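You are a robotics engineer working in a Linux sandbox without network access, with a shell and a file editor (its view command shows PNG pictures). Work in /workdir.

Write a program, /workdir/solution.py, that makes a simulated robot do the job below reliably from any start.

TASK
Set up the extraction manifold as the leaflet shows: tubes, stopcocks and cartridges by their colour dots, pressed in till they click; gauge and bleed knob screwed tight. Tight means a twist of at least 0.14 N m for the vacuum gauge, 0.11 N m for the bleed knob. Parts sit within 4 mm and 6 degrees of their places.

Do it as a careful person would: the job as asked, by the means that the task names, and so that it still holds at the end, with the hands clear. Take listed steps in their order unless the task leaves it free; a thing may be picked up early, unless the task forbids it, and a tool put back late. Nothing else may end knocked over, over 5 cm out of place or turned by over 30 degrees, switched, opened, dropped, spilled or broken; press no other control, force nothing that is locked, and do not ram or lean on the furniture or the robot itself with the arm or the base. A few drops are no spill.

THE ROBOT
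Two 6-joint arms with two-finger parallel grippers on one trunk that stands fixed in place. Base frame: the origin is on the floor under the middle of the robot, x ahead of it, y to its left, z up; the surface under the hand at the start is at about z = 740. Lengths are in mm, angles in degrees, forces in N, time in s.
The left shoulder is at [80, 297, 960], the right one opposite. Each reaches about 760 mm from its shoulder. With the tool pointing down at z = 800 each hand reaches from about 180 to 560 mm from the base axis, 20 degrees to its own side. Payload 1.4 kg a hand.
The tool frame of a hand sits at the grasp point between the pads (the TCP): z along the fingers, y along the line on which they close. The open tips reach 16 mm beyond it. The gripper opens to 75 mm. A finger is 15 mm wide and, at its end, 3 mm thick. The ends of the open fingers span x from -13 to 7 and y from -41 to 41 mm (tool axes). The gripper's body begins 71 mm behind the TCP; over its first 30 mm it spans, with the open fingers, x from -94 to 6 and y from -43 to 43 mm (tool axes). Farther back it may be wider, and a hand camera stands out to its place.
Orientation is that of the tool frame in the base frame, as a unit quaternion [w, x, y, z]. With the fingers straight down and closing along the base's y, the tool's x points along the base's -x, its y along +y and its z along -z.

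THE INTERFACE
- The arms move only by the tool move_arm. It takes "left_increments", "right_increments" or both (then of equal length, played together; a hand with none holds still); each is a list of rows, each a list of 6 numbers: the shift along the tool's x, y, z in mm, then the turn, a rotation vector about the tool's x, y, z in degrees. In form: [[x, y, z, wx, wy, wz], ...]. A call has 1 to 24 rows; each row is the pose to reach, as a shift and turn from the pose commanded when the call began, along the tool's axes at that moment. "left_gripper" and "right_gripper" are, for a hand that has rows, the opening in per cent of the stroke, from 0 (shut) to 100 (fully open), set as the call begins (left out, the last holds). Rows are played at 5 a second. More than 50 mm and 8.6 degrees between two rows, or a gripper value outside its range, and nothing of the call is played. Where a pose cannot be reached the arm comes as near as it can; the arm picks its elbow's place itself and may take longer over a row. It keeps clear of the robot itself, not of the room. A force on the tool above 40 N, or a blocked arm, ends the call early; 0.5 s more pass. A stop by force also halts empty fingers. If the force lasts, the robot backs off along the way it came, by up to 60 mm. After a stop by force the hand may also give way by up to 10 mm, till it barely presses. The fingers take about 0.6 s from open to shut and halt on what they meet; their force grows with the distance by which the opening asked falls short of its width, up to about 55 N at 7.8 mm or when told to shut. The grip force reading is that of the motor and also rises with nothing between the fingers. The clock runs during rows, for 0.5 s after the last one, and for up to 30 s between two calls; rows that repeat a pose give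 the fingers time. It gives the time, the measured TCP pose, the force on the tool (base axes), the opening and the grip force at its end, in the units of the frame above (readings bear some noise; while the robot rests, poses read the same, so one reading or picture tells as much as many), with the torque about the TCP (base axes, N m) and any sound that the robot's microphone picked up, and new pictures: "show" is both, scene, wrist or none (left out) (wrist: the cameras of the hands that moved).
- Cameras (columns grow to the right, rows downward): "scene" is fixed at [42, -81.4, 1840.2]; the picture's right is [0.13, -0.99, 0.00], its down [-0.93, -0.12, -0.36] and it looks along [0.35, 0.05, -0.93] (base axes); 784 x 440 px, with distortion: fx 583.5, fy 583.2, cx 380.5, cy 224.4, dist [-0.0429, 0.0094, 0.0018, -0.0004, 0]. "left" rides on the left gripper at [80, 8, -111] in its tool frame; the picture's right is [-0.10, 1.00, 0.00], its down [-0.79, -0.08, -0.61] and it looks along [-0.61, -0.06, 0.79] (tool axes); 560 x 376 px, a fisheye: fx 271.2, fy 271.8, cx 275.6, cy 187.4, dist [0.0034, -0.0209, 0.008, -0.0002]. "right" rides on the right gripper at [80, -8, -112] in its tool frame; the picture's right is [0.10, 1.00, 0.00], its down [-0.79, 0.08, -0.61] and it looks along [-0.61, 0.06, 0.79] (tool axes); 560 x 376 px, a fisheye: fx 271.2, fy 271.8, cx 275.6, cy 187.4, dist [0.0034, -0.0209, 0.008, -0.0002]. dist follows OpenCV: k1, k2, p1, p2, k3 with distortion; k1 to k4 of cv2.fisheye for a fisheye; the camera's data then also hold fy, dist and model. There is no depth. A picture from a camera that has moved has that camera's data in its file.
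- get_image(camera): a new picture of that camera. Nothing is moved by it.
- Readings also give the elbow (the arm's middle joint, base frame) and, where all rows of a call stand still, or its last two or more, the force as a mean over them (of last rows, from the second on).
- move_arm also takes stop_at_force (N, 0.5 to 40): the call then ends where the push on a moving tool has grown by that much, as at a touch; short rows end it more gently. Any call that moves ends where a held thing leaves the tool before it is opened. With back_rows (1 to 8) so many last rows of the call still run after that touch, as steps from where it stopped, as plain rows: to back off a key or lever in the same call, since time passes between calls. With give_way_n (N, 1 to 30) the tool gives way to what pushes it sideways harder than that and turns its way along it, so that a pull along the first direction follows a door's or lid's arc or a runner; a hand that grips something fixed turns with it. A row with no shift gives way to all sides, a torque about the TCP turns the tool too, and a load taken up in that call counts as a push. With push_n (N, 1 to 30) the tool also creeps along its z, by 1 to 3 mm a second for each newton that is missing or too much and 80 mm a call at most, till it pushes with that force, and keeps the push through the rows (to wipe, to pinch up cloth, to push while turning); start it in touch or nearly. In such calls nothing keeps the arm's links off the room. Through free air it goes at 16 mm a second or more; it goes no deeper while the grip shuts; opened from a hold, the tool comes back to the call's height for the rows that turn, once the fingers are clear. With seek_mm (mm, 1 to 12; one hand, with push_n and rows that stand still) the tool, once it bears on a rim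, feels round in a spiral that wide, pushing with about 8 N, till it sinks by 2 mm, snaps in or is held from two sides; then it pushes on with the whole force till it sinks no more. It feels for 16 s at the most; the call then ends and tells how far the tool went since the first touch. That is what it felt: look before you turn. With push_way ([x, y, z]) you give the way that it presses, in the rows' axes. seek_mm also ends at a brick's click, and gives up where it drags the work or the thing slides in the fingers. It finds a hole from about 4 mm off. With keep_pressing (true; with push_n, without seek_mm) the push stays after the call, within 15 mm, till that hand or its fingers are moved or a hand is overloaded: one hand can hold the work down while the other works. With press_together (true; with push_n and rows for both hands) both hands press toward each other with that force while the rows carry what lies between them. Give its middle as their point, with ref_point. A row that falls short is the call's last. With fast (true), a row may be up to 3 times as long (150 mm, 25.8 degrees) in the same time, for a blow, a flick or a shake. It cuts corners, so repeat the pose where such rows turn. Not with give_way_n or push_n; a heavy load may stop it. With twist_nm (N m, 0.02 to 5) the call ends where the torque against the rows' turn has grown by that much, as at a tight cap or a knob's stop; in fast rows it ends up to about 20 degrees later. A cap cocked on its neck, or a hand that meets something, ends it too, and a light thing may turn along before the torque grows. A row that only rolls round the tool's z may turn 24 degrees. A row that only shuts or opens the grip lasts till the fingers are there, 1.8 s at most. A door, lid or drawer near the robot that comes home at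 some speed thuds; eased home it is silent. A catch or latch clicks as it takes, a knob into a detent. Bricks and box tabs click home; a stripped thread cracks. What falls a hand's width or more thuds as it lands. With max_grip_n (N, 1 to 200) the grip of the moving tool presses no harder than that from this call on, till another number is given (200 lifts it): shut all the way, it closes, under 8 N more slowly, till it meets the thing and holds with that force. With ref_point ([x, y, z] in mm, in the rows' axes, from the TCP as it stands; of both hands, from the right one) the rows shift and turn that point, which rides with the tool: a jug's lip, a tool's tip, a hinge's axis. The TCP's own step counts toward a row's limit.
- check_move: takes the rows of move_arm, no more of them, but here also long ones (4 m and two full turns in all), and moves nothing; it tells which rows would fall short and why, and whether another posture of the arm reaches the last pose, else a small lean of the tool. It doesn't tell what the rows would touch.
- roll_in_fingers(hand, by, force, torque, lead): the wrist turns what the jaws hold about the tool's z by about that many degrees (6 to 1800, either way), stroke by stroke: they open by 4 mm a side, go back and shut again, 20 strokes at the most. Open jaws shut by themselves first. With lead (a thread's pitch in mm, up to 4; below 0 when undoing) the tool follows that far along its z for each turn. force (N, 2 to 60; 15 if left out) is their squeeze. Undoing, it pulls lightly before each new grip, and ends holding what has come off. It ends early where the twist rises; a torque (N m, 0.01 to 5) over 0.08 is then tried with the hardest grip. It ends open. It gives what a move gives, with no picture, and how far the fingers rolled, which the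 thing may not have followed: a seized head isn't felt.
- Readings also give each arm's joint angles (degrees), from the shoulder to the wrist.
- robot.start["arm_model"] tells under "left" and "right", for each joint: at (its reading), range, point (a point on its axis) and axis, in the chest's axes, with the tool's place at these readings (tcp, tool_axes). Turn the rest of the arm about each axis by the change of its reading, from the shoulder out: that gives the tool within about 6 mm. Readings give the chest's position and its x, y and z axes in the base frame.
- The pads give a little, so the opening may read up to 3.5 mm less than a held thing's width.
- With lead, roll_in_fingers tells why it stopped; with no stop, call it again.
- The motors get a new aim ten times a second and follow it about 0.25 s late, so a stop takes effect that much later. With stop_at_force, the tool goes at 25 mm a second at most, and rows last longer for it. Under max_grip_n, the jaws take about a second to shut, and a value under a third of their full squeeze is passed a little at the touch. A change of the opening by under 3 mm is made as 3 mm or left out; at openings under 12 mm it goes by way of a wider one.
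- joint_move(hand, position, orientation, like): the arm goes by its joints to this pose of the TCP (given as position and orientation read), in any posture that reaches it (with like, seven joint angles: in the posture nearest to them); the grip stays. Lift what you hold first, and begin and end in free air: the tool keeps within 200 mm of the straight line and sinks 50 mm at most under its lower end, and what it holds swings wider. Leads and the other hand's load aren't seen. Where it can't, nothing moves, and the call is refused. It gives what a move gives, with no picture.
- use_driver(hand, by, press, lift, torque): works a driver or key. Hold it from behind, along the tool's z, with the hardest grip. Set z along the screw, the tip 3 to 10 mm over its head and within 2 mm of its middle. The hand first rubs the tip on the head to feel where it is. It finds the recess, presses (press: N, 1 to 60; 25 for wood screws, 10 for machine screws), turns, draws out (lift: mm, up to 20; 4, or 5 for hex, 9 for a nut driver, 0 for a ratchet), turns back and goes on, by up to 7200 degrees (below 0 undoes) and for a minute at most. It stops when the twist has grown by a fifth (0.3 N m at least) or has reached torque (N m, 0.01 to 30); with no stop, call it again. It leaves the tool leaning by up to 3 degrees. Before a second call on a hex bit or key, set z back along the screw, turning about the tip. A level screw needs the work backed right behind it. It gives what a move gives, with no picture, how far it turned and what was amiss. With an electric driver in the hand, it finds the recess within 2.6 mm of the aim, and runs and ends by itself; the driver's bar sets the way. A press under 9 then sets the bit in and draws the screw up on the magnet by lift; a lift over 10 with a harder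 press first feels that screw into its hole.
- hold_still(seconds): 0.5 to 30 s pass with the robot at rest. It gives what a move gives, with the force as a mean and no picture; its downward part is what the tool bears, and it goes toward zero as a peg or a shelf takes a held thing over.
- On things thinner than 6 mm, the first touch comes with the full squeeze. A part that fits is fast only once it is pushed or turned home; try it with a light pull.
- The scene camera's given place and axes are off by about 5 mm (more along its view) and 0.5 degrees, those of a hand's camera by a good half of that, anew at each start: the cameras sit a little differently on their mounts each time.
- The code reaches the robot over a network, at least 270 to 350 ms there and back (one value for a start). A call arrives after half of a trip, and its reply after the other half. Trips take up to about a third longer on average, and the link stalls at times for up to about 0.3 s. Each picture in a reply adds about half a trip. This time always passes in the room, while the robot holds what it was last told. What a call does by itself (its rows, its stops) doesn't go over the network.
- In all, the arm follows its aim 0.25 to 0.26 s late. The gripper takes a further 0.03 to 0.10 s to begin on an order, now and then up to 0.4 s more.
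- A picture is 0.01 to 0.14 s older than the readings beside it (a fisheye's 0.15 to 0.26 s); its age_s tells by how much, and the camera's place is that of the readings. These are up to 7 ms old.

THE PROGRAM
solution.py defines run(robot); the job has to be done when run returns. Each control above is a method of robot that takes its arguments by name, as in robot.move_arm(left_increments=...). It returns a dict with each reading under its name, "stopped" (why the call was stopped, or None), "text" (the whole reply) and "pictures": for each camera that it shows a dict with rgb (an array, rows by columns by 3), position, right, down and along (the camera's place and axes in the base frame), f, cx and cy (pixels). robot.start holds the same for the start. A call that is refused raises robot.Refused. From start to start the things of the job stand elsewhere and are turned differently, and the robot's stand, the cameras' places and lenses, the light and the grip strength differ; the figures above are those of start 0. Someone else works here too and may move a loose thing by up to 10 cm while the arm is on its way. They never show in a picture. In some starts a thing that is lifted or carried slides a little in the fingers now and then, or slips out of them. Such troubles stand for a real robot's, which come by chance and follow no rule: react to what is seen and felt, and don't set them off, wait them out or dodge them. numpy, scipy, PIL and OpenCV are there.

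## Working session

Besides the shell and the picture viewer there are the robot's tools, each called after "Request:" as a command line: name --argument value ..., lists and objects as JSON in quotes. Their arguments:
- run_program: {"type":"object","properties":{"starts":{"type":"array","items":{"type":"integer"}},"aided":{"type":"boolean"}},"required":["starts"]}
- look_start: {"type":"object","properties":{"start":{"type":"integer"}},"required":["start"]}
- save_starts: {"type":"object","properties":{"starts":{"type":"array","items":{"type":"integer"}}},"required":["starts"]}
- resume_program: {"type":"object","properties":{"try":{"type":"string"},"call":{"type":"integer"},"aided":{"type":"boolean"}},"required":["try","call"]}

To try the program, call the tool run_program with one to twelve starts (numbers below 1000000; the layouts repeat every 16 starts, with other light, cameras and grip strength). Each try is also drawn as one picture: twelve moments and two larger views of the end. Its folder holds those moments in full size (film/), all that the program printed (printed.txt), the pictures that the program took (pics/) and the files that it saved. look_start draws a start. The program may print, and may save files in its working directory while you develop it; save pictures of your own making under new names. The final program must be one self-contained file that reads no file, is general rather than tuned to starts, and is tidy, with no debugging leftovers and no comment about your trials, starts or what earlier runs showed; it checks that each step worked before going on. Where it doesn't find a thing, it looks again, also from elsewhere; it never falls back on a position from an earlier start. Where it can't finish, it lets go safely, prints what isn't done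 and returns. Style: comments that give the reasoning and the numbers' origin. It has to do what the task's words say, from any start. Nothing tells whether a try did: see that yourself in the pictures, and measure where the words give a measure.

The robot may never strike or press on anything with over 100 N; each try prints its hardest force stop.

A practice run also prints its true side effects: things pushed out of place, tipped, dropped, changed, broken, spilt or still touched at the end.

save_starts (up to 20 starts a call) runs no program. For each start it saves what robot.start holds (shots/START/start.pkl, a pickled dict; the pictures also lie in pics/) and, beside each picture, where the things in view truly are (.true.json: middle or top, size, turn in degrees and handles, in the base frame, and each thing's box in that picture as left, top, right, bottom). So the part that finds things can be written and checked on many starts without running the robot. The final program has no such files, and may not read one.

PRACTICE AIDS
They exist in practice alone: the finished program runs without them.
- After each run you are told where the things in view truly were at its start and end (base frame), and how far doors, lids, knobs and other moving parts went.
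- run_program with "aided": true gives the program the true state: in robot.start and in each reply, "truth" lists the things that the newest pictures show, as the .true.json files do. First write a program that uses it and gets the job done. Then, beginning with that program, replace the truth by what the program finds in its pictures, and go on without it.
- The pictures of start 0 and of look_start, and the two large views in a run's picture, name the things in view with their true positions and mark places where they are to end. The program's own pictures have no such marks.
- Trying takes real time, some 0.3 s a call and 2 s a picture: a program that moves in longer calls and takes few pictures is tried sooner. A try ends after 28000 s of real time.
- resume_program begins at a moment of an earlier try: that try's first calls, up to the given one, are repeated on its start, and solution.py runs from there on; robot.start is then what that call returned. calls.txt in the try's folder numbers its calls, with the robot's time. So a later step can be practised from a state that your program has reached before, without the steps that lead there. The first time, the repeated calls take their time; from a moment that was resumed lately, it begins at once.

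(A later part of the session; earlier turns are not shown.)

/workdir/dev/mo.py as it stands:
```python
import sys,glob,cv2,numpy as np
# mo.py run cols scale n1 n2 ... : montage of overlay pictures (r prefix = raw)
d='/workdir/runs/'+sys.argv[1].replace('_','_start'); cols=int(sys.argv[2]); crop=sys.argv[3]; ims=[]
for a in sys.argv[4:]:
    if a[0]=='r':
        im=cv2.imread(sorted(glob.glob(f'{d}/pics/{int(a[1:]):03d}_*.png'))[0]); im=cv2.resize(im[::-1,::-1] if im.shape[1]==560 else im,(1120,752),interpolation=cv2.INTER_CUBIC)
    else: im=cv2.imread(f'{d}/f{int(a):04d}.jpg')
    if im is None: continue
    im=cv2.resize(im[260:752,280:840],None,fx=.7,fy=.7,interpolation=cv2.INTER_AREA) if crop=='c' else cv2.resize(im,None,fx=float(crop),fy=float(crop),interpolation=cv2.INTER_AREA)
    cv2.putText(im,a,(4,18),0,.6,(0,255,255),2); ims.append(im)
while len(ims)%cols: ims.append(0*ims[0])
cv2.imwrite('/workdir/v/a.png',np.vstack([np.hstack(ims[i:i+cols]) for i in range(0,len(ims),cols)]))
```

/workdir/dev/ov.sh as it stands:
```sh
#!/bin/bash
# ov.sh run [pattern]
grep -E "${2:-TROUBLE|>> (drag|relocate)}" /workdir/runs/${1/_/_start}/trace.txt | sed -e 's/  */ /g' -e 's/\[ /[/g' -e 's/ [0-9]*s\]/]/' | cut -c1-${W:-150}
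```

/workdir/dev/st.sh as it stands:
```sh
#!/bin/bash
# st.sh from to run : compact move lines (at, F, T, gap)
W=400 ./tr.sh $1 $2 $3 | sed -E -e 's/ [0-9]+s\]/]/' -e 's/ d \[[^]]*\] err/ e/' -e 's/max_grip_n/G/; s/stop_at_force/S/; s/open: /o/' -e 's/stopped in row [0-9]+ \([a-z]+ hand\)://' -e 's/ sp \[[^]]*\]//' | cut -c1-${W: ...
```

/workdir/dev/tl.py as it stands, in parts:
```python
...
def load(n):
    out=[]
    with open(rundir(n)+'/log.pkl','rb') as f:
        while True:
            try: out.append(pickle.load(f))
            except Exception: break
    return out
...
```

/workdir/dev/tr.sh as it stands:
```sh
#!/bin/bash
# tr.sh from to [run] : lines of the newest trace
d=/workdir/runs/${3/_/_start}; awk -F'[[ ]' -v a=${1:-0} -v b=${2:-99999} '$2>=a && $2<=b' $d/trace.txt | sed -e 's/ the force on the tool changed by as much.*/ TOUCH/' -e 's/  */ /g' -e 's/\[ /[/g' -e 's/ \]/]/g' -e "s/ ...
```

Request:
run_program --starts '[162,163,165,166,168,171,172,174,175,177,183,185]'

```text
start 162: the program ran to its end; ended at 1585 s after 722 calls; force stops 0; side effects: none; picture: runs/041_start162/film.png
truly, at the start (base frame, mm): manifold rack middle [392.0, -434.0, 794.0], turned -84.0 degrees; manifold lid middle [640.0, -442.0, 761.0], turned 157.0 degrees; red collection tube middle [532.0, 219.0, 794.0], turned -70.0 degrees; yellow collection tube middle [561.0, 140.0, 794.0], turned -70.0 degrees; green collection tube middle [504.0, 298.0, 794.0], turned -70.0 degrees; blue collection tube middle [547.0, 180.0, 794.0], turned -70.0 degrees; purple collection tube middle [518.0, 259.0, 794.0], turned -70.0 degrees; red stopcock middle [453.0, 146.0, 779.0], turned -70.0 degrees; red extraction cartridge middle [473.0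, 242.0, 781.0], turned -70.0 degrees; yellow stopcock middle [411.0, 264.0, 779.0], turned -70.0 degrees; yellow extraction cartridge middle [502.0, 163.0, 781.0], turned -70.0 degrees; green stopcock middle [468.0, 106.0, 779.0], turned -70.0 degrees; green extraction cartridge middle [487.0, 203.0, 781.0], turned -70.0 degrees; blue stopcock middle [425.0, 225.0, 779.0], turned -70.0 degrees; blue extraction cartridge middle [516.0, 124.0, 781.0], turned -70.0 degrees; purple stopcock middle [439.0, 185.0, 779.0], turned -70.0 degrees
truly, at the end (base frame, mm): manifold rack middle [467.0, -113.0, 804.0], turned -96.0 degrees; manifold lid middle [467.0, -112.0, 865.0], turned -97.0 degrees; red collection tube middle [476.0, -23.0, 804.0], turned -57.0 degrees; red stopcock middle [474.0, -22.0, 896.0], turned -96.0 degrees; red extraction cartridge middle [478.0, -23.0, 942.0], turned -128.0 degrees; yellow stopcock middle [470.0, -58.0, 896.0], turned -96.0 degrees; yellow extraction cartridge middle [473.0, -58.0, 942.0], turned -107.0 degrees; green stopcock middle [466.0, -93.0, 896.0], turned -99.0 degrees; green extraction cartridge middle [469.0, -94.0, 942.0], turned -147.0 degrees; blue stopcock middle [462.0, -129.0, 896.0], turned -96.0 degrees; blue extraction cartridge middle [465.0, -130.0, 942.0], turned -141.0 degrees; purple stopcock middle [458.0, -165.0, 896.0], turned -98.0 degrees; purple extraction cartridge middle [461.0, -165.0, 942.0], turned 146.0 degrees; blanking stopper middle [457.0, -201.0, 891.0], turned -56.0 degrees; vacuum gauge middle [378.0, -69.0, 786.0], turned 163.0 degrees; bleed knob middle [370.0, -132.0, 780.0], turned -111.0 degrees
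calls 723 real 3929s cpu 101s troubles 2

start 163: the program ran to its end; ended at 2154 s after 1015 calls; force stops 0; side effects: none; picture: runs/041_start163/film.png
truly, at the start (base frame, mm): manifold rack middle [409.0, -432.0, 794.0], turned 2.0 degrees; manifold lid middle [599.0, -384.0, 761.0], turned -95.0 degrees; red collection tube middle [586.0, 179.0, 794.0], turned -107.0 degrees; yellow collection tube middle [562.0, 99.0, 794.0], turned -107.0 degrees; green collection tube middle [611.0, 259.0, 794.0], turned -107.0 degrees; blue collection tube middle [574.0, 139.0, 794.0], turned -107.0 degrees; purple collection tube middle [599.0, 219.0, 794.0], turned -107.0 degrees; red stopcock middle [479.0, 168.0, 779.0], turned -107.0 degrees; red extraction cartridge middle [553.0, 233.0, 781.0], turned -107.0 degrees; yellow stopcock middle [516.0, 288.0, 779.0], turned -107.0 degrees; yellow extraction cartridge middle [528.0, 153.0, 781.0], turned -107.0 degrees; green stopcock middle [467.0, 128.0, 779.0], turned -107.0 degrees; green extraction cartridge middle [540.0, 193.0, 781.0], turned -107.0 degrees; blue stopcock middle [504.0, 248.0, 779.0], turned -107.0 degrees; blue extraction cartridge middle [516.0, 113.0, 781.0], turned -107.0 degrees; purple stopcock middle [491.0, 208.0, 779.0], turned -107.0 degrees
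truly, at the end (base frame, mm): manifold rack middle [532.0, -112.0, 804.0], turned -90.0 degrees; manifold lid middle [530.0, -111.0, 865.0], turned -90.0 degrees; red stopcock middle [526.0, -21.0, 896.0], turned -89.0 degrees; red extraction cartridge middle [531.0, -21.0, 942.0], turned -146.0 degrees; yellow stopcock middle [526.0, -57.0, 896.0], turned -89.0 degrees; yellow extraction cartridge middle [529.0, -57.0, 942.0], turned -135.0 degrees; green stopcock middle [526.0, -93.0, 896.0], turned -90.0 degrees; green extraction cartridge middle [530.0, -93.0, 942.0], turned -141.0 degrees; blue stopcock middle [526.0, -129.0, 896.0], turned -90.0 degrees; blue extraction cartridge middle [530.0, -129.0, 942.0], turned -135.0 degrees; purple stopcock middle [527.0, -165.0, 896.0], turned -90.0 degrees; purple extraction cartridge middle [530.0, -165.0, 942.0], turned 66.0 degrees; blanking stopper middle [530.0, -201.0, 891.0], turned -140.0 degrees; vacuum gauge middle [437.0, -79.0, 786.0], turned 34.0 degrees; bleed knob middle [437.0, -143.0, 780.0], turned -121.0 degrees; gauge holder middle [351.0, -296.0, 748.0], turned -90.0 degrees
calls 1016 real 5053s cpu 178s troubles 4

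start 165: the program ran to its end; ended at 1664 s after 788 calls; force stops 0; side effects: none; picture: runs/041_start165/film.png
truly, at the start (base frame, mm): manifold rack middle [279.0, -475.0, 794.0], turned -33.0 degrees; manifold lid middle [500.0, -504.0, 761.0], turned -112.0 degrees; red collection tube middle [539.0, 254.0, 794.0], turned -70.0 degrees; yellow collection tube middle [568.0, 175.0, 794.0], turned -70.0 degrees; green collection tube middle [511.0, 333.0, 794.0], turned -70.0 degrees; blue collection tube middle [554.0, 215.0, 794.0], turned -70.0 degrees; purple collection tube middle [525.0, 294.0, 794.0], turned -70.0 degrees; red stopcock middle [460.0, 181.0, 779.0], turned -70.0 degrees; red extraction cartridge middle [480.0, 277.0, 781.0], turned -70.0 degrees; yellow stopcock middle [417.0, 299.0, 779.0], turned -70.0 degrees; yellow extraction cartridge middle [509.0, 198.0, 781.0], turned -70.0 degrees; green stopcock middle [475.0, 141.0, 779.0], turned -70.0 degrees; green extraction cartridge middle [494.0, 238.0, 781.0], turned -70.0 degrees; blue stopcock middle [432.0, 260.0, 779.0], turned -70.0 degrees; blue extraction cartridge middle [523.0, 5.0, 749.0], turned 172.0 degrees; purple stopcock middle [446.0, 220.0, 779.0], turned -70.0 degrees
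truly, at the end (base frame, mm): manifold rack middle [406.0, -97.0, 804.0], turned -96.0 degrees; manifold lid middle [406.0, -96.0, 865.0], turned -95.0 degrees; red stopcock middle [411.0, -6.0, 896.0], turned -95.0 degrees; red extraction cartridge middle [416.0, -7.0, 942.0], turned -135.0 degrees; yellow stopcock middle [408.0, -42.0, 896.0], turned -95.0 degrees; yellow extraction cartridge middle [412.0, -42.0, 942.0], turned -126.0 degrees; green stopcock middle [405.0, -78.0, 896.0], turned -95.0 degrees; green extraction cartridge middle [408.0, -78.0, 942.0], turned -156.0 degrees; blue stopcock middle [401.0, -113.0, 896.0], turned -96.0 degrees; blue extraction cartridge middle [405.0, -114.0, 942.0], turned 106.0 degrees; purple stopcock middle [398.0, -149.0, 896.0], turned -95.0 degrees; purple extraction cartridge middle [401.0, -150.0, 942.0], turned -120.0 degrees; blanking stopper middle [398.0, -185.0, 891.0], turned -108.0 degrees; vacuum gauge middle [317.0, -54.0, 786.0], turned 136.0 degrees; bleed knob middle [311.0, -118.0, 780.0], turned 67.0 degrees; impinger head middle [365.0, -900.0, 812.0], turned -6.0 degrees
calls 789 real 4095s cpu 109s troubles 0

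start 166: the program ran to its end; ended at 1911 s after 907 calls; force stops 0; side effects: none; picture: runs/041_start166/film.png
truly, at the start (base frame, mm): manifold rack middle [433.0, -443.0, 794.0], turned -96.0 degrees; manifold lid middle [640.0, -531.0, 761.0], turned -144.0 degrees; red collection tube middle [506.0, 160.0, 794.0], turned -77.0 degrees; yellow collection tube middle [525.0, 78.0, 794.0], turned -77.0 degrees; green collection tube middle [487.0, 242.0, 794.0], turned -77.0 degrees; blue collection tube middle [516.0, 119.0, 794.0], turned -77.0 degrees; purple collection tube middle [497.0, 201.0, 794.0], turned -77.0 degrees; red stopcock middle [419.0, 97.0, 779.0], turned -77.0 degrees; red extraction cartridge middle [450.0, 190.0, 781.0], turned -77.0 degrees; yellow stopcock middle [391.0, 219.0, 779.0], turned -77.0 degrees; yellow extraction cartridge middle [469.0, 108.0, 781.0], turned -77.0 degrees; green stopcock middle [428.0, 56.0, 779.0], turned -77.0 degrees; green extraction cartridge middle [459.0, 149.0, 781.0], turned -77.0 degrees; blue stopcock middle [400.0, 178.0, 779.0], turned -77.0 degrees; blue extraction cartridge middle [478.0, 67.0, 781.0], turned -77.0 degrees; purple stopcock middle [409.0, 138.0, 779.0], turned -77.0 degrees
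truly, at the end (base frame, mm): manifold rack middle [485.0, -174.0, 804.0], turned -92.0 degrees; manifold lid middle [484.0, -175.0, 865.0], turned -92.0 degrees; red collection tube middle [490.0, -84.0, 804.0], turned -91.0 degrees; red stopcock middle [484.0, -84.0, 896.0], turned -93.0 degrees; red extraction cartridge middle [488.0, -85.0, 942.0], turned -115.0 degrees; yellow stopcock middle [483.0, -120.0, 896.0], turned -95.0 degrees; yellow extraction cartridge middle [486.0, -121.0, 942.0], turned -103.0 degrees; green stopcock middle [481.0, -156.0, 896.0], turned -93.0 degrees; green extraction cartridge middle [485.0, -157.0, 942.0], turned -132.0 degrees; blue stopcock middle [480.0, -192.0, 896.0], turned -93.0 degrees; blue extraction cartridge middle [483.0, -193.0, 942.0], turned -137.0 degrees; purple stopcock middle [479.0, -228.0, 896.0], turned -92.0 degrees; purple extraction cartridge middle [482.0, -229.0, 942.0], turned 129.0 degrees; blanking stopper middle [481.0, -265.0, 891.0], turned -117.0 degrees; vacuum gauge middle [392.0, -139.0, 786.0], turned -121.0 degrees; bleed knob middle [389.0, -203.0, 780.0], turned 37.0 degrees
calls 908 real 4697s cpu 144s troubles 1

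start 168: the program ran to its end; ended at 1719 s after 829 calls; force stops 0; side effects: none; picture: runs/041_start168/film.png
truly, at the start (base frame, mm): manifold rack middle [543.0, -366.0, 794.0], turned 174.0 degrees; manifold lid middle [561.0, -587.0, 761.0], turned 163.0 degrees; red collection tube middle [562.0, 151.0, 794.0], turned -90.0 degrees; yellow collection tube middle [562.0, 67.0, 794.0], turned -90.0 degrees; green collection tube middle [563.0, 235.0, 794.0], turned -90.0 degrees; blue collection tube middle [562.0, 109.0, 794.0], turned -90.0 degrees; purple collection tube middle [563.0, 193.0, 794.0], turned -90.0 degrees; red stopcock middle [463.0, 110.0, 779.0], turned -90.0 degrees; red extraction cartridge middle [515.0, 194.0, 781.0], turned -90.0 degrees; yellow stopcock middle [464.0, 236.0, 779.0], turned -90.0 degrees; yellow extraction cartridge middle [514.0, 110.0, 781.0], turned -90.0 degrees; green stopcock middle [462.0, 68.0, 779.0], turned -90.0 degrees; green extraction cartridge middle [514.0, 152.0, 781.0], turned -90.0 degrees; blue stopcock middle [463.0, 194.0, 779.0], turned -90.0 degrees; blue extraction cartridge middle [514.0, 68.0, 781.0], turned -90.0 degrees; purple stopcock middle [463.0, 152.0, 779.0], turned -90.0 degrees
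truly, at the end (base frame, mm): manifold rack middle [540.0, -177.0, 804.0], turned -94.0 degrees; manifold lid middle [537.0, -175.0, 865.0], turned -95.0 degrees; red stopcock middle [541.0, -85.0, 896.0], turned -96.0 degrees; red extraction cartridge middle [544.0, -85.0, 942.0], turned -118.0 degrees; yellow stopcock middle [539.0, -121.0, 896.0], turned -96.0 degrees; yellow extraction cartridge middle [542.0, -121.0, 942.0], turned -129.0 degrees; green stopcock middle [536.0, -157.0, 896.0], turned -95.0 degrees; green extraction cartridge middle [539.0, -157.0, 942.0], turned -126.0 degrees; blue stopcock middle [533.0, -193.0, 896.0], turned -96.0 degrees; blue extraction cartridge middle [536.0, -193.0, 942.0], turned -143.0 degrees; purple stopcock middle [530.0, -229.0, 896.0], turned -96.0 degrees; purple extraction cartridge middle [533.0, -229.0, 942.0], turned 51.0 degrees; blanking stopper middle [530.0, -265.0, 891.0], turned -124.0 degrees; vacuum gauge middle [447.0, -137.0, 786.0], turned -87.0 degrees; bleed knob middle [443.0, -201.0, 780.0], turned 170.0 degrees; gauge holder middle [330.0, -280.0, 748.0], turned -99.0 degrees
calls 830 real 4443s cpu 105s troubles 0

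start 171: the program ran to its end; ended at 1658 s after 804 calls; force stops 0; side effects: none; picture: runs/041_start171/film.png
truly, at the start (base frame, mm): manifold rack middle [574.0, -339.0, 794.0], turned -90.0 degrees; manifold lid middle [704.0, -312.0, 761.0], turned 100.0 degrees; red collection tube middle [548.0, 265.0, 794.0], turned -96.0 degrees; yellow collection tube middle [538.0, 182.0, 794.0], turned -96.0 degrees; green collection tube middle [557.0, 349.0, 794.0], turned -96.0 degrees; blue collection tube middle [543.0, 224.0, 794.0], turned -96.0 degrees; purple collection tube middle [552.0, 307.0, 794.0], turned -96.0 degrees; red stopcock middle [444.0, 235.0, 779.0], turned -96.0 degrees; red extraction cartridge middle [504.0, 313.0, 781.0], turned -96.0 degrees; yellow stopcock middle [458.0, 360.0, 779.0], turned -96.0 degrees; yellow extraction cartridge middle [495.0, 229.0, 781.0], turned -96.0 degrees; green stopcock middle [440.0, 193.0, 779.0], turned -96.0 degrees; green extraction cartridge middle [500.0, 271.0, 781.0], turned -96.0 degrees; blue stopcock middle [454.0, 318.0, 779.0], turned -96.0 degrees; blue extraction cartridge middle [490.0, 187.0, 781.0], turned -96.0 degrees; purple stopcock middle [449.0, 276.0, 779.0], turned -96.0 degrees
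truly, at the end (base frame, mm): manifold rack middle [559.0, -21.0, 804.0], turned -85.0 degrees; manifold lid middle [559.0, -23.0, 865.0], turned -85.0 degrees; red collection tube middle [551.0, 68.0, 804.0], turned -80.0 degrees; red stopcock middle [548.0, 66.0, 896.0], turned -84.0 degrees; red extraction cartridge middle [551.0, 66.0, 942.0], turned -142.0 degrees; yellow stopcock middle [551.0, 30.0, 896.0], turned -83.0 degrees; yellow extraction cartridge middle [554.0, 30.0, 942.0], turned -136.0 degrees; green stopcock middle [554.0, -6.0, 896.0], turned -84.0 degrees; green extraction cartridge middle [558.0, -6.0, 942.0], turned -130.0 degrees; blue stopcock middle [557.0, -42.0, 896.0], turned -84.0 degrees; blue extraction cartridge middle [560.0, -41.0, 942.0], turned -115.0 degrees; purple stopcock middle [560.0, -78.0, 896.0], turned -84.0 degrees; purple extraction cartridge middle [564.0, -77.0, 942.0], turned 123.0 degrees; blanking stopper middle [567.0, -113.0, 891.0], turned -127.0 degrees; vacuum gauge middle [463.0, 1.0, 786.0], turned -94.0 degrees; bleed knob middle [468.0, -62.0, 780.0], turned 55.0 degrees
calls 805 real 4147s cpu 111s troubles 0

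start 172: the program ran to its end; ended at 1611 s after 754 calls; force stops 0; side effects: none; picture: runs/041_start172/film.png
truly, at the start (base frame, mm): manifold rack middle [441.0, -376.0, 794.0], turned -81.0 degrees; manifold lid middle [606.0, -191.0, 761.0], turned 98.0 degrees; red collection tube middle [522.0, 210.0, 794.0], turned -64.0 degrees; yellow collection tube middle [559.0, 135.0, 794.0], turned -64.0 degrees; green collection tube middle [484.0, 285.0, 794.0], turned -64.0 degrees; blue collection tube middle [540.0, 172.0, 794.0], turned -64.0 degrees; purple collection tube middle [503.0, 248.0, 794.0], turned -64.0 degrees; red stopcock middle [452.0, 128.0, 779.0], turned -64.0 degrees; red extraction cartridge middle [460.0, 226.0, 781.0], turned -64.0 degrees; yellow stopcock middle [395.0, 241.0, 779.0], turned -64.0 degrees; yellow extraction cartridge middle [497.0, 151.0, 781.0], turned -64.0 degrees; green stopcock middle [470.0, 91.0, 779.0], turned -64.0 degrees; green extraction cartridge middle [479.0, 189.0, 781.0], turned -64.0 degrees; blue stopcock middle [414.0, 203.0, 779.0], turned -64.0 degrees; blue extraction cartridge middle [516.0, 113.0, 781.0], turned -64.0 degrees; purple stopcock middle [433.0, 166.0, 779.0], turned -64.0 degrees
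truly, at the end (base frame, mm): manifold rack middle [481.0, -117.0, 804.0], turned -87.0 degrees; manifold lid middle [480.0, -117.0, 865.0], turned -88.0 degrees; red collection tube middle [476.0, -27.0, 804.0], turned -118.0 degrees; red stopcock middle [474.0, -27.0, 896.0], turned -90.0 degrees; red extraction cartridge middle [477.0, -27.0, 942.0], turned -114.0 degrees; yellow stopcock middle [475.0, -63.0, 896.0], turned -89.0 degrees; yellow extraction cartridge middle [479.0, -63.0, 942.0], turned -92.0 degrees; green stopcock middle [476.0, -99.0, 896.0], turned -90.0 degrees; green extraction cartridge middle [480.0, -99.0, 942.0], turned -139.0 degrees; blue stopcock middle [478.0, -135.0, 896.0], turned -89.0 degrees; blue extraction cartridge middle [481.0, -135.0, 942.0], turned -128.0 degrees; purple stopcock middle [479.0, -171.0, 896.0], turned -89.0 degrees; purple extraction cartridge middle [482.0, -171.0, 942.0], turned 55.0 degrees; blanking stopper middle [483.0, -207.0, 891.0], turned -38.0 degrees; vacuum gauge middle [386.0, -89.0, 786.0], turned 59.0 degrees; bleed knob middle [388.0, -152.0, 780.0], turned 91.0 degrees
calls 755 real 3912s cpu 113s troubles 0

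start 174: the program ran to its end; ended at 1646 s after 758 calls; force stops 0; side effects: none; picture: runs/041_start174/film.png
truly, at the start (base frame, mm): manifold rack middle [469.0, -501.0, 794.0], turned -71.0 degrees; manifold lid middle [687.0, -449.0, 761.0], turned 46.0 degrees; red collection tube middle [546.0, 224.0, 794.0], turned -88.0 degrees; yellow collection tube middle [549.0, 140.0, 794.0], turned -88.0 degrees; green collection tube middle [542.0, 308.0, 794.0], turned -88.0 degrees; blue collection tube middle [547.0, 182.0, 794.0], turned -88.0 degrees; purple collection tube middle [544.0, 266.0, 794.0], turned -88.0 degrees; red stopcock middle [448.0, 178.0, 779.0], turned -88.0 degrees; red extraction cartridge middle [496.0, 264.0, 781.0], turned -88.0 degrees; yellow stopcock middle [443.0, 304.0, 779.0], turned -88.0 degrees; yellow extraction cartridge middle [499.0, 180.0, 781.0], turned -88.0 degrees; green stopcock middle [450.0, 137.0, 779.0], turned -88.0 degrees; green extraction cartridge middle [498.0, 222.0, 781.0], turned -88.0 degrees; blue stopcock middle [445.0, 262.0, 779.0], turned -88.0 degrees; blue extraction cartridge middle [501.0, 139.0, 781.0], turned -88.0 degrees; purple stopcock middle [446.0, 220.0, 779.0], turned -88.0 degrees
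truly, at the end (base frame, mm): manifold rack middle [510.0, -87.0, 804.0], turned -84.0 degrees; manifold lid middle [507.0, -87.0, 865.0], turned -84.0 degrees; red collection tube middle [500.0, 3.0, 804.0], turned -148.0 degrees; red stopcock middle [494.0, 2.0, 896.0], turned -82.0 degrees; red extraction cartridge middle [498.0, 3.0, 942.0], turned -134.0 degrees; yellow stopcock middle [498.0, -33.0, 896.0], turned -82.0 degrees; yellow extraction cartridge middle [502.0, -34.0, 942.0], turned -108.0 degrees; green stopcock middle [502.0, -69.0, 896.0], turned -84.0 degrees; green extraction cartridge middle [505.0, -69.0, 942.0], turned -134.0 degrees; blue stopcock middle [506.0, -105.0, 896.0], turned -82.0 degrees; blue extraction cartridge middle [509.0, -105.0, 942.0], turned -134.0 degrees; purple stopcock middle [510.0, -141.0, 896.0], turned -81.0 degrees; purple extraction cartridge middle [513.0, -140.0, 942.0], turned 153.0 degrees; blanking stopper middle [517.0, -176.0, 891.0], turned -104.0 degrees; vacuum gauge middle [412.0, -64.0, 786.0], turned -50.0 degrees; bleed knob middle [419.0, -128.0, 780.0], turned -103.0 degrees
calls 759 real 4086s cpu 109s troubles 2

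start 175: the program ran to its end; ended at 2328 s after 1107 calls; force stops 0; side effects: none; picture: runs/041_start175/film.png
truly, at the start (base frame, mm): manifold rack middle [344.0, -433.0, 794.0], turned 95.0 degrees; manifold lid middle [516.0, -518.0, 761.0], turned 87.0 degrees; red collection tube middle [335.0, 123.0, 794.0], turned -122.0 degrees; yellow collection tube middle [290.0, 52.0, 794.0], turned -122.0 degrees; green collection tube middle [379.0, 194.0, 794.0], turned -122.0 degrees; blue collection tube middle [312.0, 87.0, 794.0], turned -122.0 degrees; purple collection tube middle [357.0, 159.0, 794.0], turned -122.0 degrees; red stopcock middle [228.0, 140.0, 779.0], turned -122.0 degrees; red extraction cartridge middle [316.0, 184.0, 781.0], turned -122.0 degrees; yellow stopcock middle [295.0, 247.0, 779.0], turned -122.0 degrees; yellow extraction cartridge middle [272.0, 113.0, 781.0], turned -122.0 degrees; green stopcock middle [206.0, 105.0, 779.0], turned -122.0 degrees; green extraction cartridge middle [294.0, 149.0, 781.0], turned -122.0 degrees; blue stopcock middle [273.0, 211.0, 779.0], turned -122.0 degrees; blue extraction cartridge middle [249.0, 78.0, 781.0], turned -122.0 degrees; purple stopcock middle [251.0, 176.0, 779.0], turned -122.0 degrees
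truly, at the end (base frame, mm): manifold rack middle [393.0, -181.0, 804.0], turned -93.0 degrees; manifold lid middle [392.0, -179.0, 865.0], turned -93.0 degrees; red stopcock middle [393.0, -89.0, 896.0], turned -94.0 degrees; red extraction cartridge middle [397.0, -91.0, 942.0], turned -153.0 degrees; yellow stopcock middle [391.0, -125.0, 896.0], turned -91.0 degrees; yellow extraction cartridge middle [394.0, -125.0, 942.0], turned -108.0 degrees; green stopcock middle [389.0, -161.0, 896.0], turned -93.0 degrees; green extraction cartridge middle [393.0, -161.0, 942.0], turned -103.0 degrees; blue stopcock middle [388.0, -197.0, 896.0], turned -94.0 degrees; blue extraction cartridge middle [391.0, -197.0, 942.0], turned -118.0 degrees; purple stopcock middle [386.0, -233.0, 896.0], turned -94.0 degrees; purple extraction cartridge middle [389.0, -233.0, 942.0], turned 24.0 degrees; blanking stopper middle [387.0, -269.0, 891.0], turned -114.0 degrees; vacuum gauge middle [300.0, -144.0, 786.0], turned 1.0 degrees; bleed knob middle [297.0, -208.0, 780.0], turned -158.0 degrees; gauge holder middle [204.0, -360.0, 748.0], turned -91.0 degrees
calls 1108 real 5424s cpu 161s troubles 4

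start 177: the program ran to its end; ended at 4819 s after 1882 calls; force stops 1, the hardest at 303 N; side effects: none; picture: runs/041_start177/film.png
truly, at the start (base frame, mm): manifold rack middle [404.0, -276.0, 794.0], turned 4.0 degrees; manifold lid middle [564.0, -378.0, 761.0], turned -172.0 degrees; red collection tube middle [377.0, 203.0, 794.0], turned -95.0 degrees; yellow collection tube middle [369.0, 119.0, 794.0], turned -95.0 degrees; green collection tube middle [385.0, 286.0, 794.0], turned -95.0 degrees; blue collection tube middle [373.0, 161.0, 794.0], turned -95.0 degrees; purple collection tube middle [381.0, 245.0, 794.0], turned -95.0 degrees; red stopcock middle [275.0, 170.0, 779.0], turned -95.0 degrees; red extraction cartridge middle [334.0, 249.0, 781.0], turned -95.0 degrees; yellow stopcock middle [287.0, 296.0, 779.0], turned -95.0 degrees; yellow extraction cartridge middle [326.0, 166.0, 781.0], turned -95.0 degrees; green stopcock middle [271.0, 129.0, 779.0], turned -95.0 degrees; green extraction cartridge middle [330.0, 207.0, 781.0], turned -95.0 degrees; blue stopcock middle [283.0, 254.0, 779.0], turned -95.0 degrees; blue extraction cartridge middle [322.0, 124.0, 781.0], turned -95.0 degrees; purple stopcock middle [279.0, 212.0, 779.0], turned -95.0 degrees
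truly, at the end (base frame, mm): manifold rack middle [407.0, -89.0, 804.0], turned -86.0 degrees; manifold lid middle [406.0, -89.0, 865.0], turned -86.0 degrees; red collection tube middle [400.0, 0.0, 804.0], turned -161.0 degrees; red stopcock middle [139.0, 295.0, 745.0], turned 29.0 degrees; red extraction cartridge middle [365.0, 364.0, 781.0], turned -112.0 degrees; yellow stopcock middle [355.0, 405.0, 775.0], turned -24.0 degrees; yellow extraction cartridge middle [340.0, 282.0, 781.0], turned -95.0 degrees; green stopcock middle [201.0, 297.0, 745.0], turned -174.0 degrees; green extraction cartridge middle [356.0, 324.0, 781.0], turned -28.0 degrees; blue stopcock middle [473.0, -357.0, 745.0], turned 92.0 degrees; blue extraction cartridge middle [331.0, 244.0, 781.0], turned -95.0 degrees; purple stopcock middle [407.0, -143.0, 896.0], turned -87.0 degrees; purple extraction cartridge middle [427.0, 391.0, 781.0], turned 153.0 degrees; vacuum gauge middle [311.0, -63.0, 786.0], turned 64.0 degrees; bleed knob middle [315.0, -127.0, 780.0], turned 115.0 degrees; cartridge holder middle [348.0, 302.0, 755.0], turned -106.0 degrees
cut off by the harness
calls 1883 real 9005s cpu 560s troubles 16

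start 183: the program ran to its end; ended at 1721 s after 814 calls; force stops 0; side effects: none; picture: runs/041_start183/film.png
truly, at the start (base frame, mm): manifold rack middle [265.0, -474.0, 794.0], turned 167.0 degrees; manifold lid middle [463.0, -386.0, 761.0], turned -85.0 degrees; red collection tube middle [376.0, 185.0, 794.0], turned -117.0 degrees; yellow collection tube middle [338.0, 110.0, 794.0], turned -117.0 degrees; green collection tube middle [414.0, 260.0, 794.0], turned -117.0 degrees; blue collection tube middle [357.0, 147.0, 794.0], turned -117.0 degrees; purple collection tube middle [395.0, 222.0, 794.0], turned -117.0 degrees; red stopcock middle [268.0, 192.0, 779.0], turned -117.0 degrees; red extraction cartridge middle [352.0, 244.0, 781.0], turned -117.0 degrees; yellow stopcock middle [325.0, 305.0, 779.0], turned -117.0 degrees; yellow extraction cartridge middle [314.0, 169.0, 781.0], turned -117.0 degrees; green stopcock middle [250.0, 155.0, 779.0], turned -117.0 degrees; green extraction cartridge middle [333.0, 206.0, 781.0], turned -117.0 degrees; blue stopcock middle [306.0, 267.0, 779.0], turned -117.0 degrees; blue extraction cartridge middle [295.0, 131.0, 781.0], turned -117.0 degrees; purple stopcock middle [287.0, 230.0, 779.0], turned -117.0 degrees
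truly, at the end (base frame, mm): manifold rack middle [414.0, -119.0, 804.0], turned -93.0 degrees; manifold lid middle [414.0, -119.0, 865.0], turned -93.0 degrees; red collection tube middle [419.0, -29.0, 804.0], turned 167.0 degrees; red stopcock middle [415.0, -29.0, 896.0], turned -92.0 degrees; red extraction cartridge middle [419.0, -30.0, 942.0], turned -170.0 degrees; yellow stopcock middle [414.0, -65.0, 896.0], turned -91.0 degrees; yellow extraction cartridge middle [417.0, -65.0, 942.0], turned -113.0 degrees; green stopcock middle [412.0, -101.0, 896.0], turned -95.0 degrees; green extraction cartridge middle [415.0, -101.0, 942.0], turned -153.0 degrees; blue stopcock middle [410.0, -137.0, 896.0], turned -92.0 degrees; blue extraction cartridge middle [414.0, -137.0, 942.0], turned -103.0 degrees; purple stopcock middle [409.0, -173.0, 896.0], turned -93.0 degrees; purple extraction cartridge middle [412.0, -173.0, 942.0], turned -143.0 degrees; blanking stopper middle [410.0, -209.0, 891.0], turned -178.0 degrees; vacuum gauge middle [322.0, -84.0, 786.0], turned 130.0 degrees; bleed knob middle [319.0, -148.0, 780.0], turned 15.0 degrees
calls 815 real 4183s cpu 90s troubles 0

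start 185: the program ran to its end; ended at 1564 s after 724 calls; force stops 0; side effects: none; picture: runs/041_start185/film.png
truly, at the start (base frame, mm): manifold rack middle [408.0, -457.0, 794.0], turned -163.0 degrees; manifold lid middle [651.0, -383.0, 761.0], turned -93.0 degrees; red collection tube middle [429.0, 171.0, 794.0], turned -94.0 degrees; yellow collection tube middle [422.0, 87.0, 794.0], turned -94.0 degrees; green collection tube middle [435.0, 255.0, 794.0], turned -94.0 degrees; blue collection tube middle [425.0, 129.0, 794.0], turned -94.0 degrees; purple collection tube middle [432.0, 213.0, 794.0], turned -94.0 degrees; red stopcock middle [326.0, 136.0, 779.0], turned -94.0 degrees; red extraction cartridge middle [384.0, 216.0, 781.0], turned -94.0 degrees; yellow stopcock middle [336.0, 262.0, 779.0], turned -94.0 degrees; yellow extraction cartridge middle [377.0, 133.0, 781.0], turned -94.0 degrees; green stopcock middle [323.0, 95.0, 779.0], turned -94.0 degrees; green extraction cartridge middle [381.0, 175.0, 781.0], turned -94.0 degrees; blue stopcock middle [333.0, 220.0, 779.0], turned -94.0 degrees; blue extraction cartridge middle [374.0, 91.0, 781.0], turned -94.0 degrees; purple stopcock middle [330.0, 178.0, 779.0], turned -94.0 degrees
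truly, at the end (base frame, mm): manifold rack middle [520.0, -107.0, 804.0], turned -84.0 degrees; manifold lid middle [519.0, -107.0, 865.0], turned -84.0 degrees; red collection tube middle [510.0, -17.0, 804.0], turned -60.0 degrees; red stopcock middle [505.0, -18.0, 896.0], turned -83.0 degrees; red extraction cartridge middle [510.0, -18.0, 942.0], turned -127.0 degrees; yellow stopcock middle [509.0, -54.0, 896.0], turned -81.0 degrees; yellow extraction cartridge middle [513.0, -53.0, 942.0], turned -109.0 degrees; green stopcock middle [513.0, -89.0, 896.0], turned -85.0 degrees; green extraction cartridge middle [517.0, -89.0, 942.0], turned -127.0 degrees; blue stopcock middle [517.0, -125.0, 896.0], turned -84.0 degrees; blue extraction cartridge middle [521.0, -125.0, 942.0], turned -123.0 degrees; purple stopcock middle [521.0, -161.0, 896.0], turned -85.0 degrees; purple extraction cartridge middle [525.0, -161.0, 942.0], turned 132.0 degrees; blanking stopper middle [529.0, -196.0, 891.0], turned -139.0 degrees; vacuum gauge middle [422.0, -86.0, 786.0], turned -89.0 degrees; bleed knob middle [429.0, -149.0, 780.0], turned 88.0 degrees
calls 725 real 3898s cpu 101s troubles 0
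```

```bash
cd /workdir/dev; W=150 ./ov.sh 041_177 'TROUBLE|>> (seize|put|relocate|release)|found|passed its limit' | awk -F'[][]' '$2+0>=560' | head -60; grep -n "303 N" ../runs/041_start177/trace.txt | cut -c1-300
```

```text
[560] >> release off [0.6 0.2 -0.8] tilt 0.3
[563] >> seize purple stopcock@tray[-21. -48. 22.] left lean15 tilt0 h29
[572] >> put purple stopcock@tray[105. -48. 22.]
[582] >> release off [0. 0.4 -0.8] tilt 0.4
[584] >> seize purple stopcock@tray[105. -48. 22.] right lean15 tilt0 h29
[595] >> put purple stopcock@lid[54. 0. 35.]
[612] >> release off [-0.1 0.8 -0.3] tilt 0.5
[614] >> seize blue stopcock@tray[-63. -48. 22.] left lean15 tilt0 h29
[624] >> put blue stopcock@tray[105. -48. 22.]
[633] >> release off [0.4 0.1 -0.8] tilt 0.1
[635] >> seize blue stopcock@tray[105. -48. 22.] right lean15 tilt0 h29
[645] r 1 d [-3.6 2.4 0.6] err [-2.9 2.2 0.7] 1.3 at [267.9 86.1 797.8] F [-1.3 -2.5 0. ] T [2 2 -1] gap 10.9 {'max_grip_n': 200, 'open': 0.0} stopped
[646] >> put blue stopcock@lid[18. 0. 35.]
[787] TROUBLE the blue stopcock does not go in
[788] >> put blue stopcock@tray[105. -48. 22.]
[791] >> relocate tray
[872] TROUBLE the tray is not to be seen
[872] >> put blue stopcock@tray[105. -48. 22.]
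[878] >> relocate tray
[969] TROUBLE no hand can look there
[969] TROUBLE no hand can look there
[969] TROUBLE the tray is not to be seen
[989] >> relocate blue stopcock
[1046] found blue stopcock in 1046 45 0.92 [174.3 42.3 746. ] [1. 0.3 0. ] 106.4
[1050] >> relocate blue stopcock
[1058] found blue stopcock in 1058 45 0.82 [173.9 43.3 746. ] [1. 0.3 0. ] 105.1
[1058] TROUBLE the blue stopcock was not seen where it had been
[1087] >> relocate blue stopcock
[1089] found blue stopcock in 1089 27 0.81 [273.5 -439.8 746. ] [0.9 -0.4 -0. ] 67.4
[1089] >> seize blue stopcock@bench[273.5 -439.8 745.9] right lean55 tilt0 h31
[1096] >> put blue stopcock@tray[-63. -48. 22.]
[1097] TROUBLE the blue stopcock slipped out
[1097] >> relocate blue stopcock
[1099] found blue stopcock in 1099 55 0.95 [410.3 -485.9 746. ] [0.2 1. 0. ] 170.7
[1099] >> seize blue stopcock@bench[410.4 -486.1 746. ] right lean55 tilt0 h31
[1107] >> put blue stopcock@tray[-63. -48. 22.]
[1113] >> relocate tray
[1123] TROUBLE the blue stopcock slipped out
[1191] TROUBLE the tray is not to be seen
[1204] >> seize green stopcock@tray[63. -48. 22.] right lean15 tilt0 h29
[1209] >> relocate tray
[1299] TROUBLE the tray is not to be seen
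[1312] >> seize yellow stopcock@tray[-105. -48. 22.] left lean15 tilt0 h29
[1314] >> relocate tray
[1426] TROUBLE the tray is not to be seen
[1439] >> seize red stopcock@tray[21. -48. 22.] left lean15 tilt0 h29
[1441] >> relocate tray
[1514] TROUBLE the tray is not to be seen
[1527] >> relocate blue stopcock
[1530] found blue stopcock in 1530 35 0.82 [417.2 -640.3 746. ] [-0.2 1. 0. ] -169.2
[1530] >> seize blue stopcock@bench[418.7 -640.4 745.9] right lean-75 tilt0 h35
[1537] >> put blue stopcock@bench[395.5 -446.8 746. ]
[1545] >> release off [0.7 0.4 -0.3] tilt 0.2
[1547] >> relocate blue stopcock
[1549] found blue stopcock in 1549 57 0.96 [395.6 -445.8 746. ] [-0.4 -0.9 0. ] -26.4
[1549] >> seize blue stopcock@bench[395.6 -445.9 746. ] right lean55 tilt0 h31
[1556] >> put blue stopcock@tray[105. -48. 22.]
[1561] >> relocate tray
[1643] TROUBLE the tray is not to be seen
[1643] >> put blue stopcock@tray[-21. -48. 22.]
798:[645 3053s] r 1 d [-3.6  2.4  0.6] err [-2.9  2.2  0.7] 1.3 at [267.9  86.1 797.8] F [-1.3 -2.5  0. ] T [ 2  2 -1] gap 10.9 {'max_grip_n': 200, 'open': 0.0} stopped in row 1 (right hand): the force on the tool passed its limit at 303 N (the readings are from after the stop); the commanded pose i
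```

View /workdir/runs/041_start177/film.png

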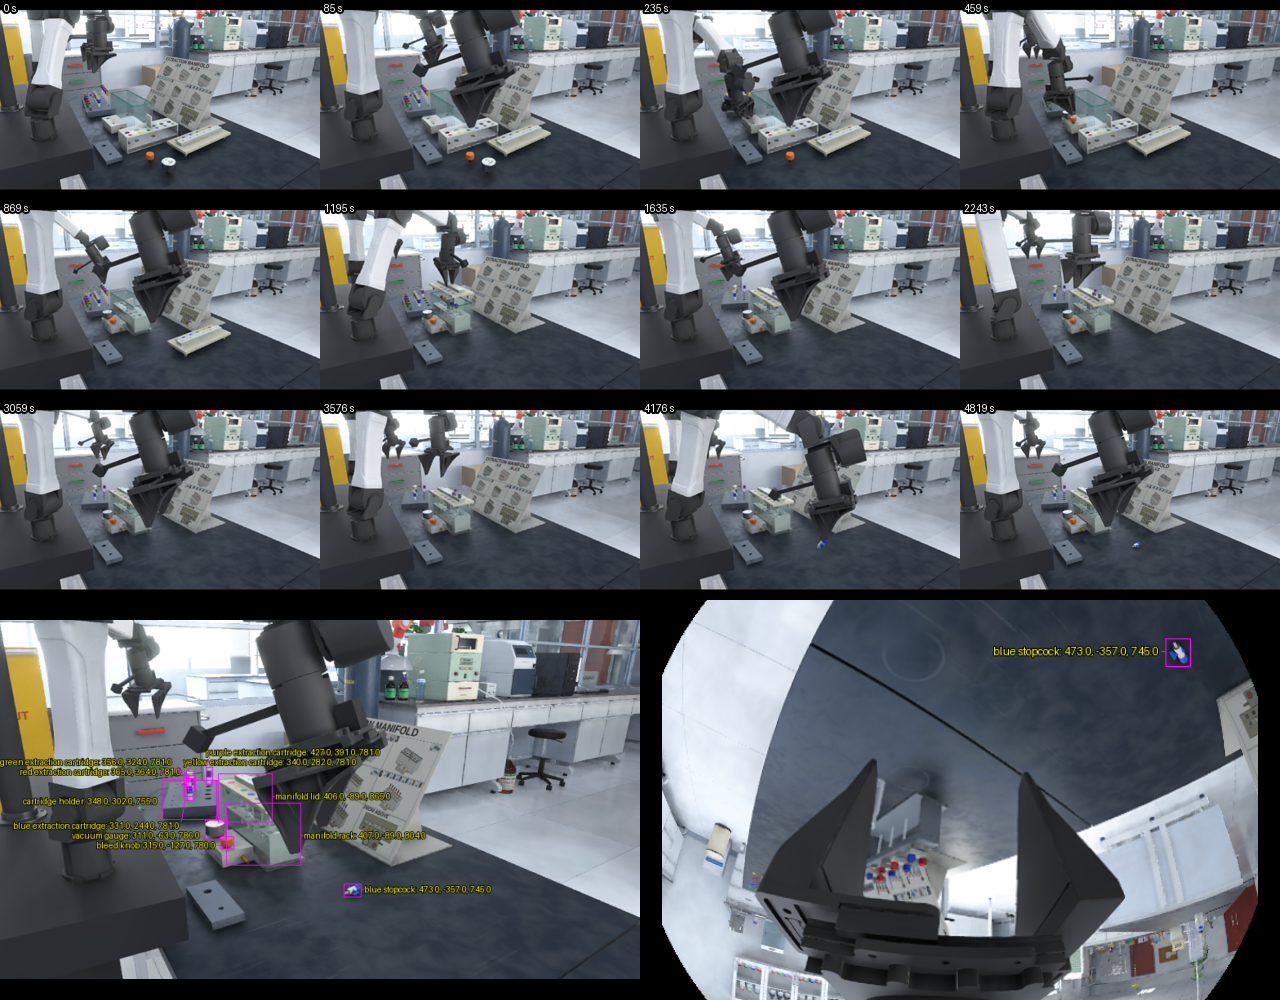

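```bash
cd /workdir/dev; W=200 ./st.sh 628 652 041_177; grep "^\[645 " ../runs/041_start177/trace.txt | cut -c280-700; python - <<'EOF'
import pickle
with open('/workdir/runs/041_start177/log.pkl','rb') as f:
    while True:
        n,name,kw,o=pickle.load(f)
        if n in (644,645,646): print(n,[l for l in o['text'].split('\n') if not l.startswith(('left','chest','right_o','right_j','right_e'))])
        if n>646: break
EOF
python mo.py 041_177 3 0.5 627 641 651 791 794 796 2>/dev/null
```

```text
[628] look l d [0.6 0.4 0.1 0.1 -0. 0.] rack:79/57 lid:49/72 tray:338/88 HELD [0.3 -0. 0.1 0.1 -0.5 -0.2] 19 0.66
[629] l 3 e [-0.3 -0.4 -0.1] 0.3 at [269.9 85.1 817.4] F [0.1 0.1 0.9] T [2 2 3] gap 10.1 
[630] look l d [-0.2 -0. -0. 0. -0. -0.] rack:74/54 lid:49/80 tank:38/58 tray:327/87 HELD [0.1 -0. -0.1 0.1 -0.7 0.1] 15 0.5
[631] l 4 e [0.7 -0.2 -0.2] 0.6 at [270.6 84.8 810.9] F [-0.3 0.9 0.2] T [0 1 -3] gap 10.1 {S: 8}
[632] l 2 e [-0.2 0.3 -0.8] 0.1 at [269.6 85.4 807.8] F [-0.2 -0.1 0.6] T [4 2 2] gap 10.1 {S: 8}
[632] offset [-0.2 0.3 10.2]
[633] l 8 e [0.5 0.2 3.2] 0.1 at [270.2 85.2 796.8] F [0. -0.4 1.] T [0 4 2] gap 10.1 {S: 6}  TOUCH
[633] offset [0.4 0.1 -0.8]
[633] offset [0.4 0.1 -0.8]
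[633] >> release off [0.4 0.1 -0.8] tilt 0.1
[634] l 1 e [0.5 0. 0.1] 0.1 at [270.2 85.1 796.9] F [-0.8 0.3 0.2] T [0 4 -1] gap 28.5 {o28.0}
[635] l 4 e [-0.6 0.1 -1.7] 0.2 at [269.6 85.3 825.2] F [0.2 0.6 -1.3] T [-3 -1 -2] gap 28.5 
[635] >> seize blue stopcock@tray[105. -48. 22.] right lean15 tilt0 h29
[636] l 4 e [-0.6 -0.6 -0.4] 0.1 at [269.7 85.3 859.8] F [-0.2 0.2 -0.4] T [-3 -4 0] gap 28.5 
[637] l 23 e [-1.2 0.5 0.5] 0.2 at [288. 545. 973.2] F [0.6 0.9 0.4] T [3 5 -3] gap 28.5 
[638] l 3 e [-1.1 -0.5 0.6] 0.2 at [274.9 556.9 977.3] F [1.1 0.8 1.4] T [-2 0 0] gap 28.5 
[639] r 23 e [-1.1 -0.5 1.3] 0.3 at [342.3 -79.2 955.2] F [0. 0.1 -0.3] T [0 1 4] gap 28.5 
[640] r 10 e [-1.2 -0.6 1.] 0.3 at [234.2 20.2 948.] F [-0.2 -1.9 0.] T [-3 -1 0] gap 28.5 
[641] r 8 e [-1.1 -1. 1.5] 0.2 at [268.9 83. 828.6] F [0.5 -1.8 0.] T [-1 1 -2] gap 28.5 {o28.0}
[642] look r d [0.5 1.1 0.1 -0. -0. -0.1] tray:160/88 rack:30/50 lid:25/89 leaflet:24/65
[643] r 3 e [-1.1 1.5 -0.9] 0.3 at [270. 85.1 814.] F [0.3 -0.1 0.8] T [1 3 -1] gap 28.5 
[644] r 5 e [0.7 -0.2 0.1] 0.2 at [270.9 84. 797.1] F [-0.6 0.4 0.1] T [-2 5 0] gap 28.5 {S: 6}
[645] r 1 e [-2.9 2.2 0.7] 1.3 at [267.9 86.1 797.8] F [-1.3 -2.5 0.] T [2 2 -1] gap 10.9 {G: 200, o0.0}  the force on the tool passed its limit at 303 N (the readings are from after the stop); the co
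[646] r 4 e [1.2 -0.8 -1.6] 0.8 at [269.1 85.2 826.2] F [0.5 0.5 -0.4] T [2 0 -3] gap 12.5 
[646] >> put blue stopcock@lid[18. 0. 35.]
[647] r 12 e [1.1 0.9 1.5] 0.9 at [328.4 -73.4 970.9] F [0.5 1.2 0.2] T [-1 3 0] gap 12.5 
[648] r 7 e [0.1 -0.1 2.4] 0.4 at [409.1 -108.4 946.8] F [-1.1 -0.8 -0.6] T [2 -2 3] gap 12.5 
[649] look r d [-0.5 -0.1 -1.1 0. -0. 0.] lid:193/81 tank:15/100 leaflet:55/93 HELD?
[650] r 5 e [-0.1 0.2 0.7] 0.2 at [408.7 -108.2 934.1] F [0.2 1.2 0.7] T [-1 -1 -2] gap 12.5 
[651] look r d [0.1 -0.5 0.3 -0. 0.1 0.] lid:186/78 tank:16/100 leaflet:33/65 HELD?
[651] offset [0.1 -0.9 19.2]
[652] r 4 e [0.7 0.1 0.4] 0.2 at [409.4 -108. 927.2] F [-0.1 -1. 0.1] T [-1 0 -2] gap 12.5 {S: 8}
 commanded pose is now the m
644 ['time: 1414.9', 'right_position: [272.3, 87.1, 804.1]', 'right_wrist_force: [-0.6, 0.4, 0.1]', 'right_ft_torque: [-0.02, 0.05, 0.0]', 'right_finger_gap: 28.5', 'right_finger_force: 0.1', "right joints allow a turn about the tool's z of: [100.0, -90.0]"]
645 ['time: 1416.1', 'right_position: [268.7, 89.5, 804.7]', 'right_wrist_force: [-1.3, -2.5, 0.0]', 'right_mean force: [-1.68, -0.98, 46.96]', 'right_ft_torque: [0.02, 0.02, -0.01]', 'right_finger_gap: 10.9', 'right_finger_force: 57.3', "right joints allow a turn about the tool's z of: [100.0, -90.0]", 'stops so far: 1, the hardest at 303 N', 'stopped in row 1 (right hand): the force on the tool passed its limit at 303 N (the readings are from after the stop); the commanded pose is now the measured one']
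646 ['time: 1417.8', 'right_position: [270.9, 87.8, 833.0]', 'right_wrist_force: [0.5, 0.5, -0.4]', 'right_ft_torque: [0.02, 0.0, -0.03]', 'right_finger_gap: 12.5', 'right_finger_force: 0.1', "right joints allow a turn about the tool's z of: [100.0, -140.0]", 'stops so far: 1, the hardest at 303 N']
```

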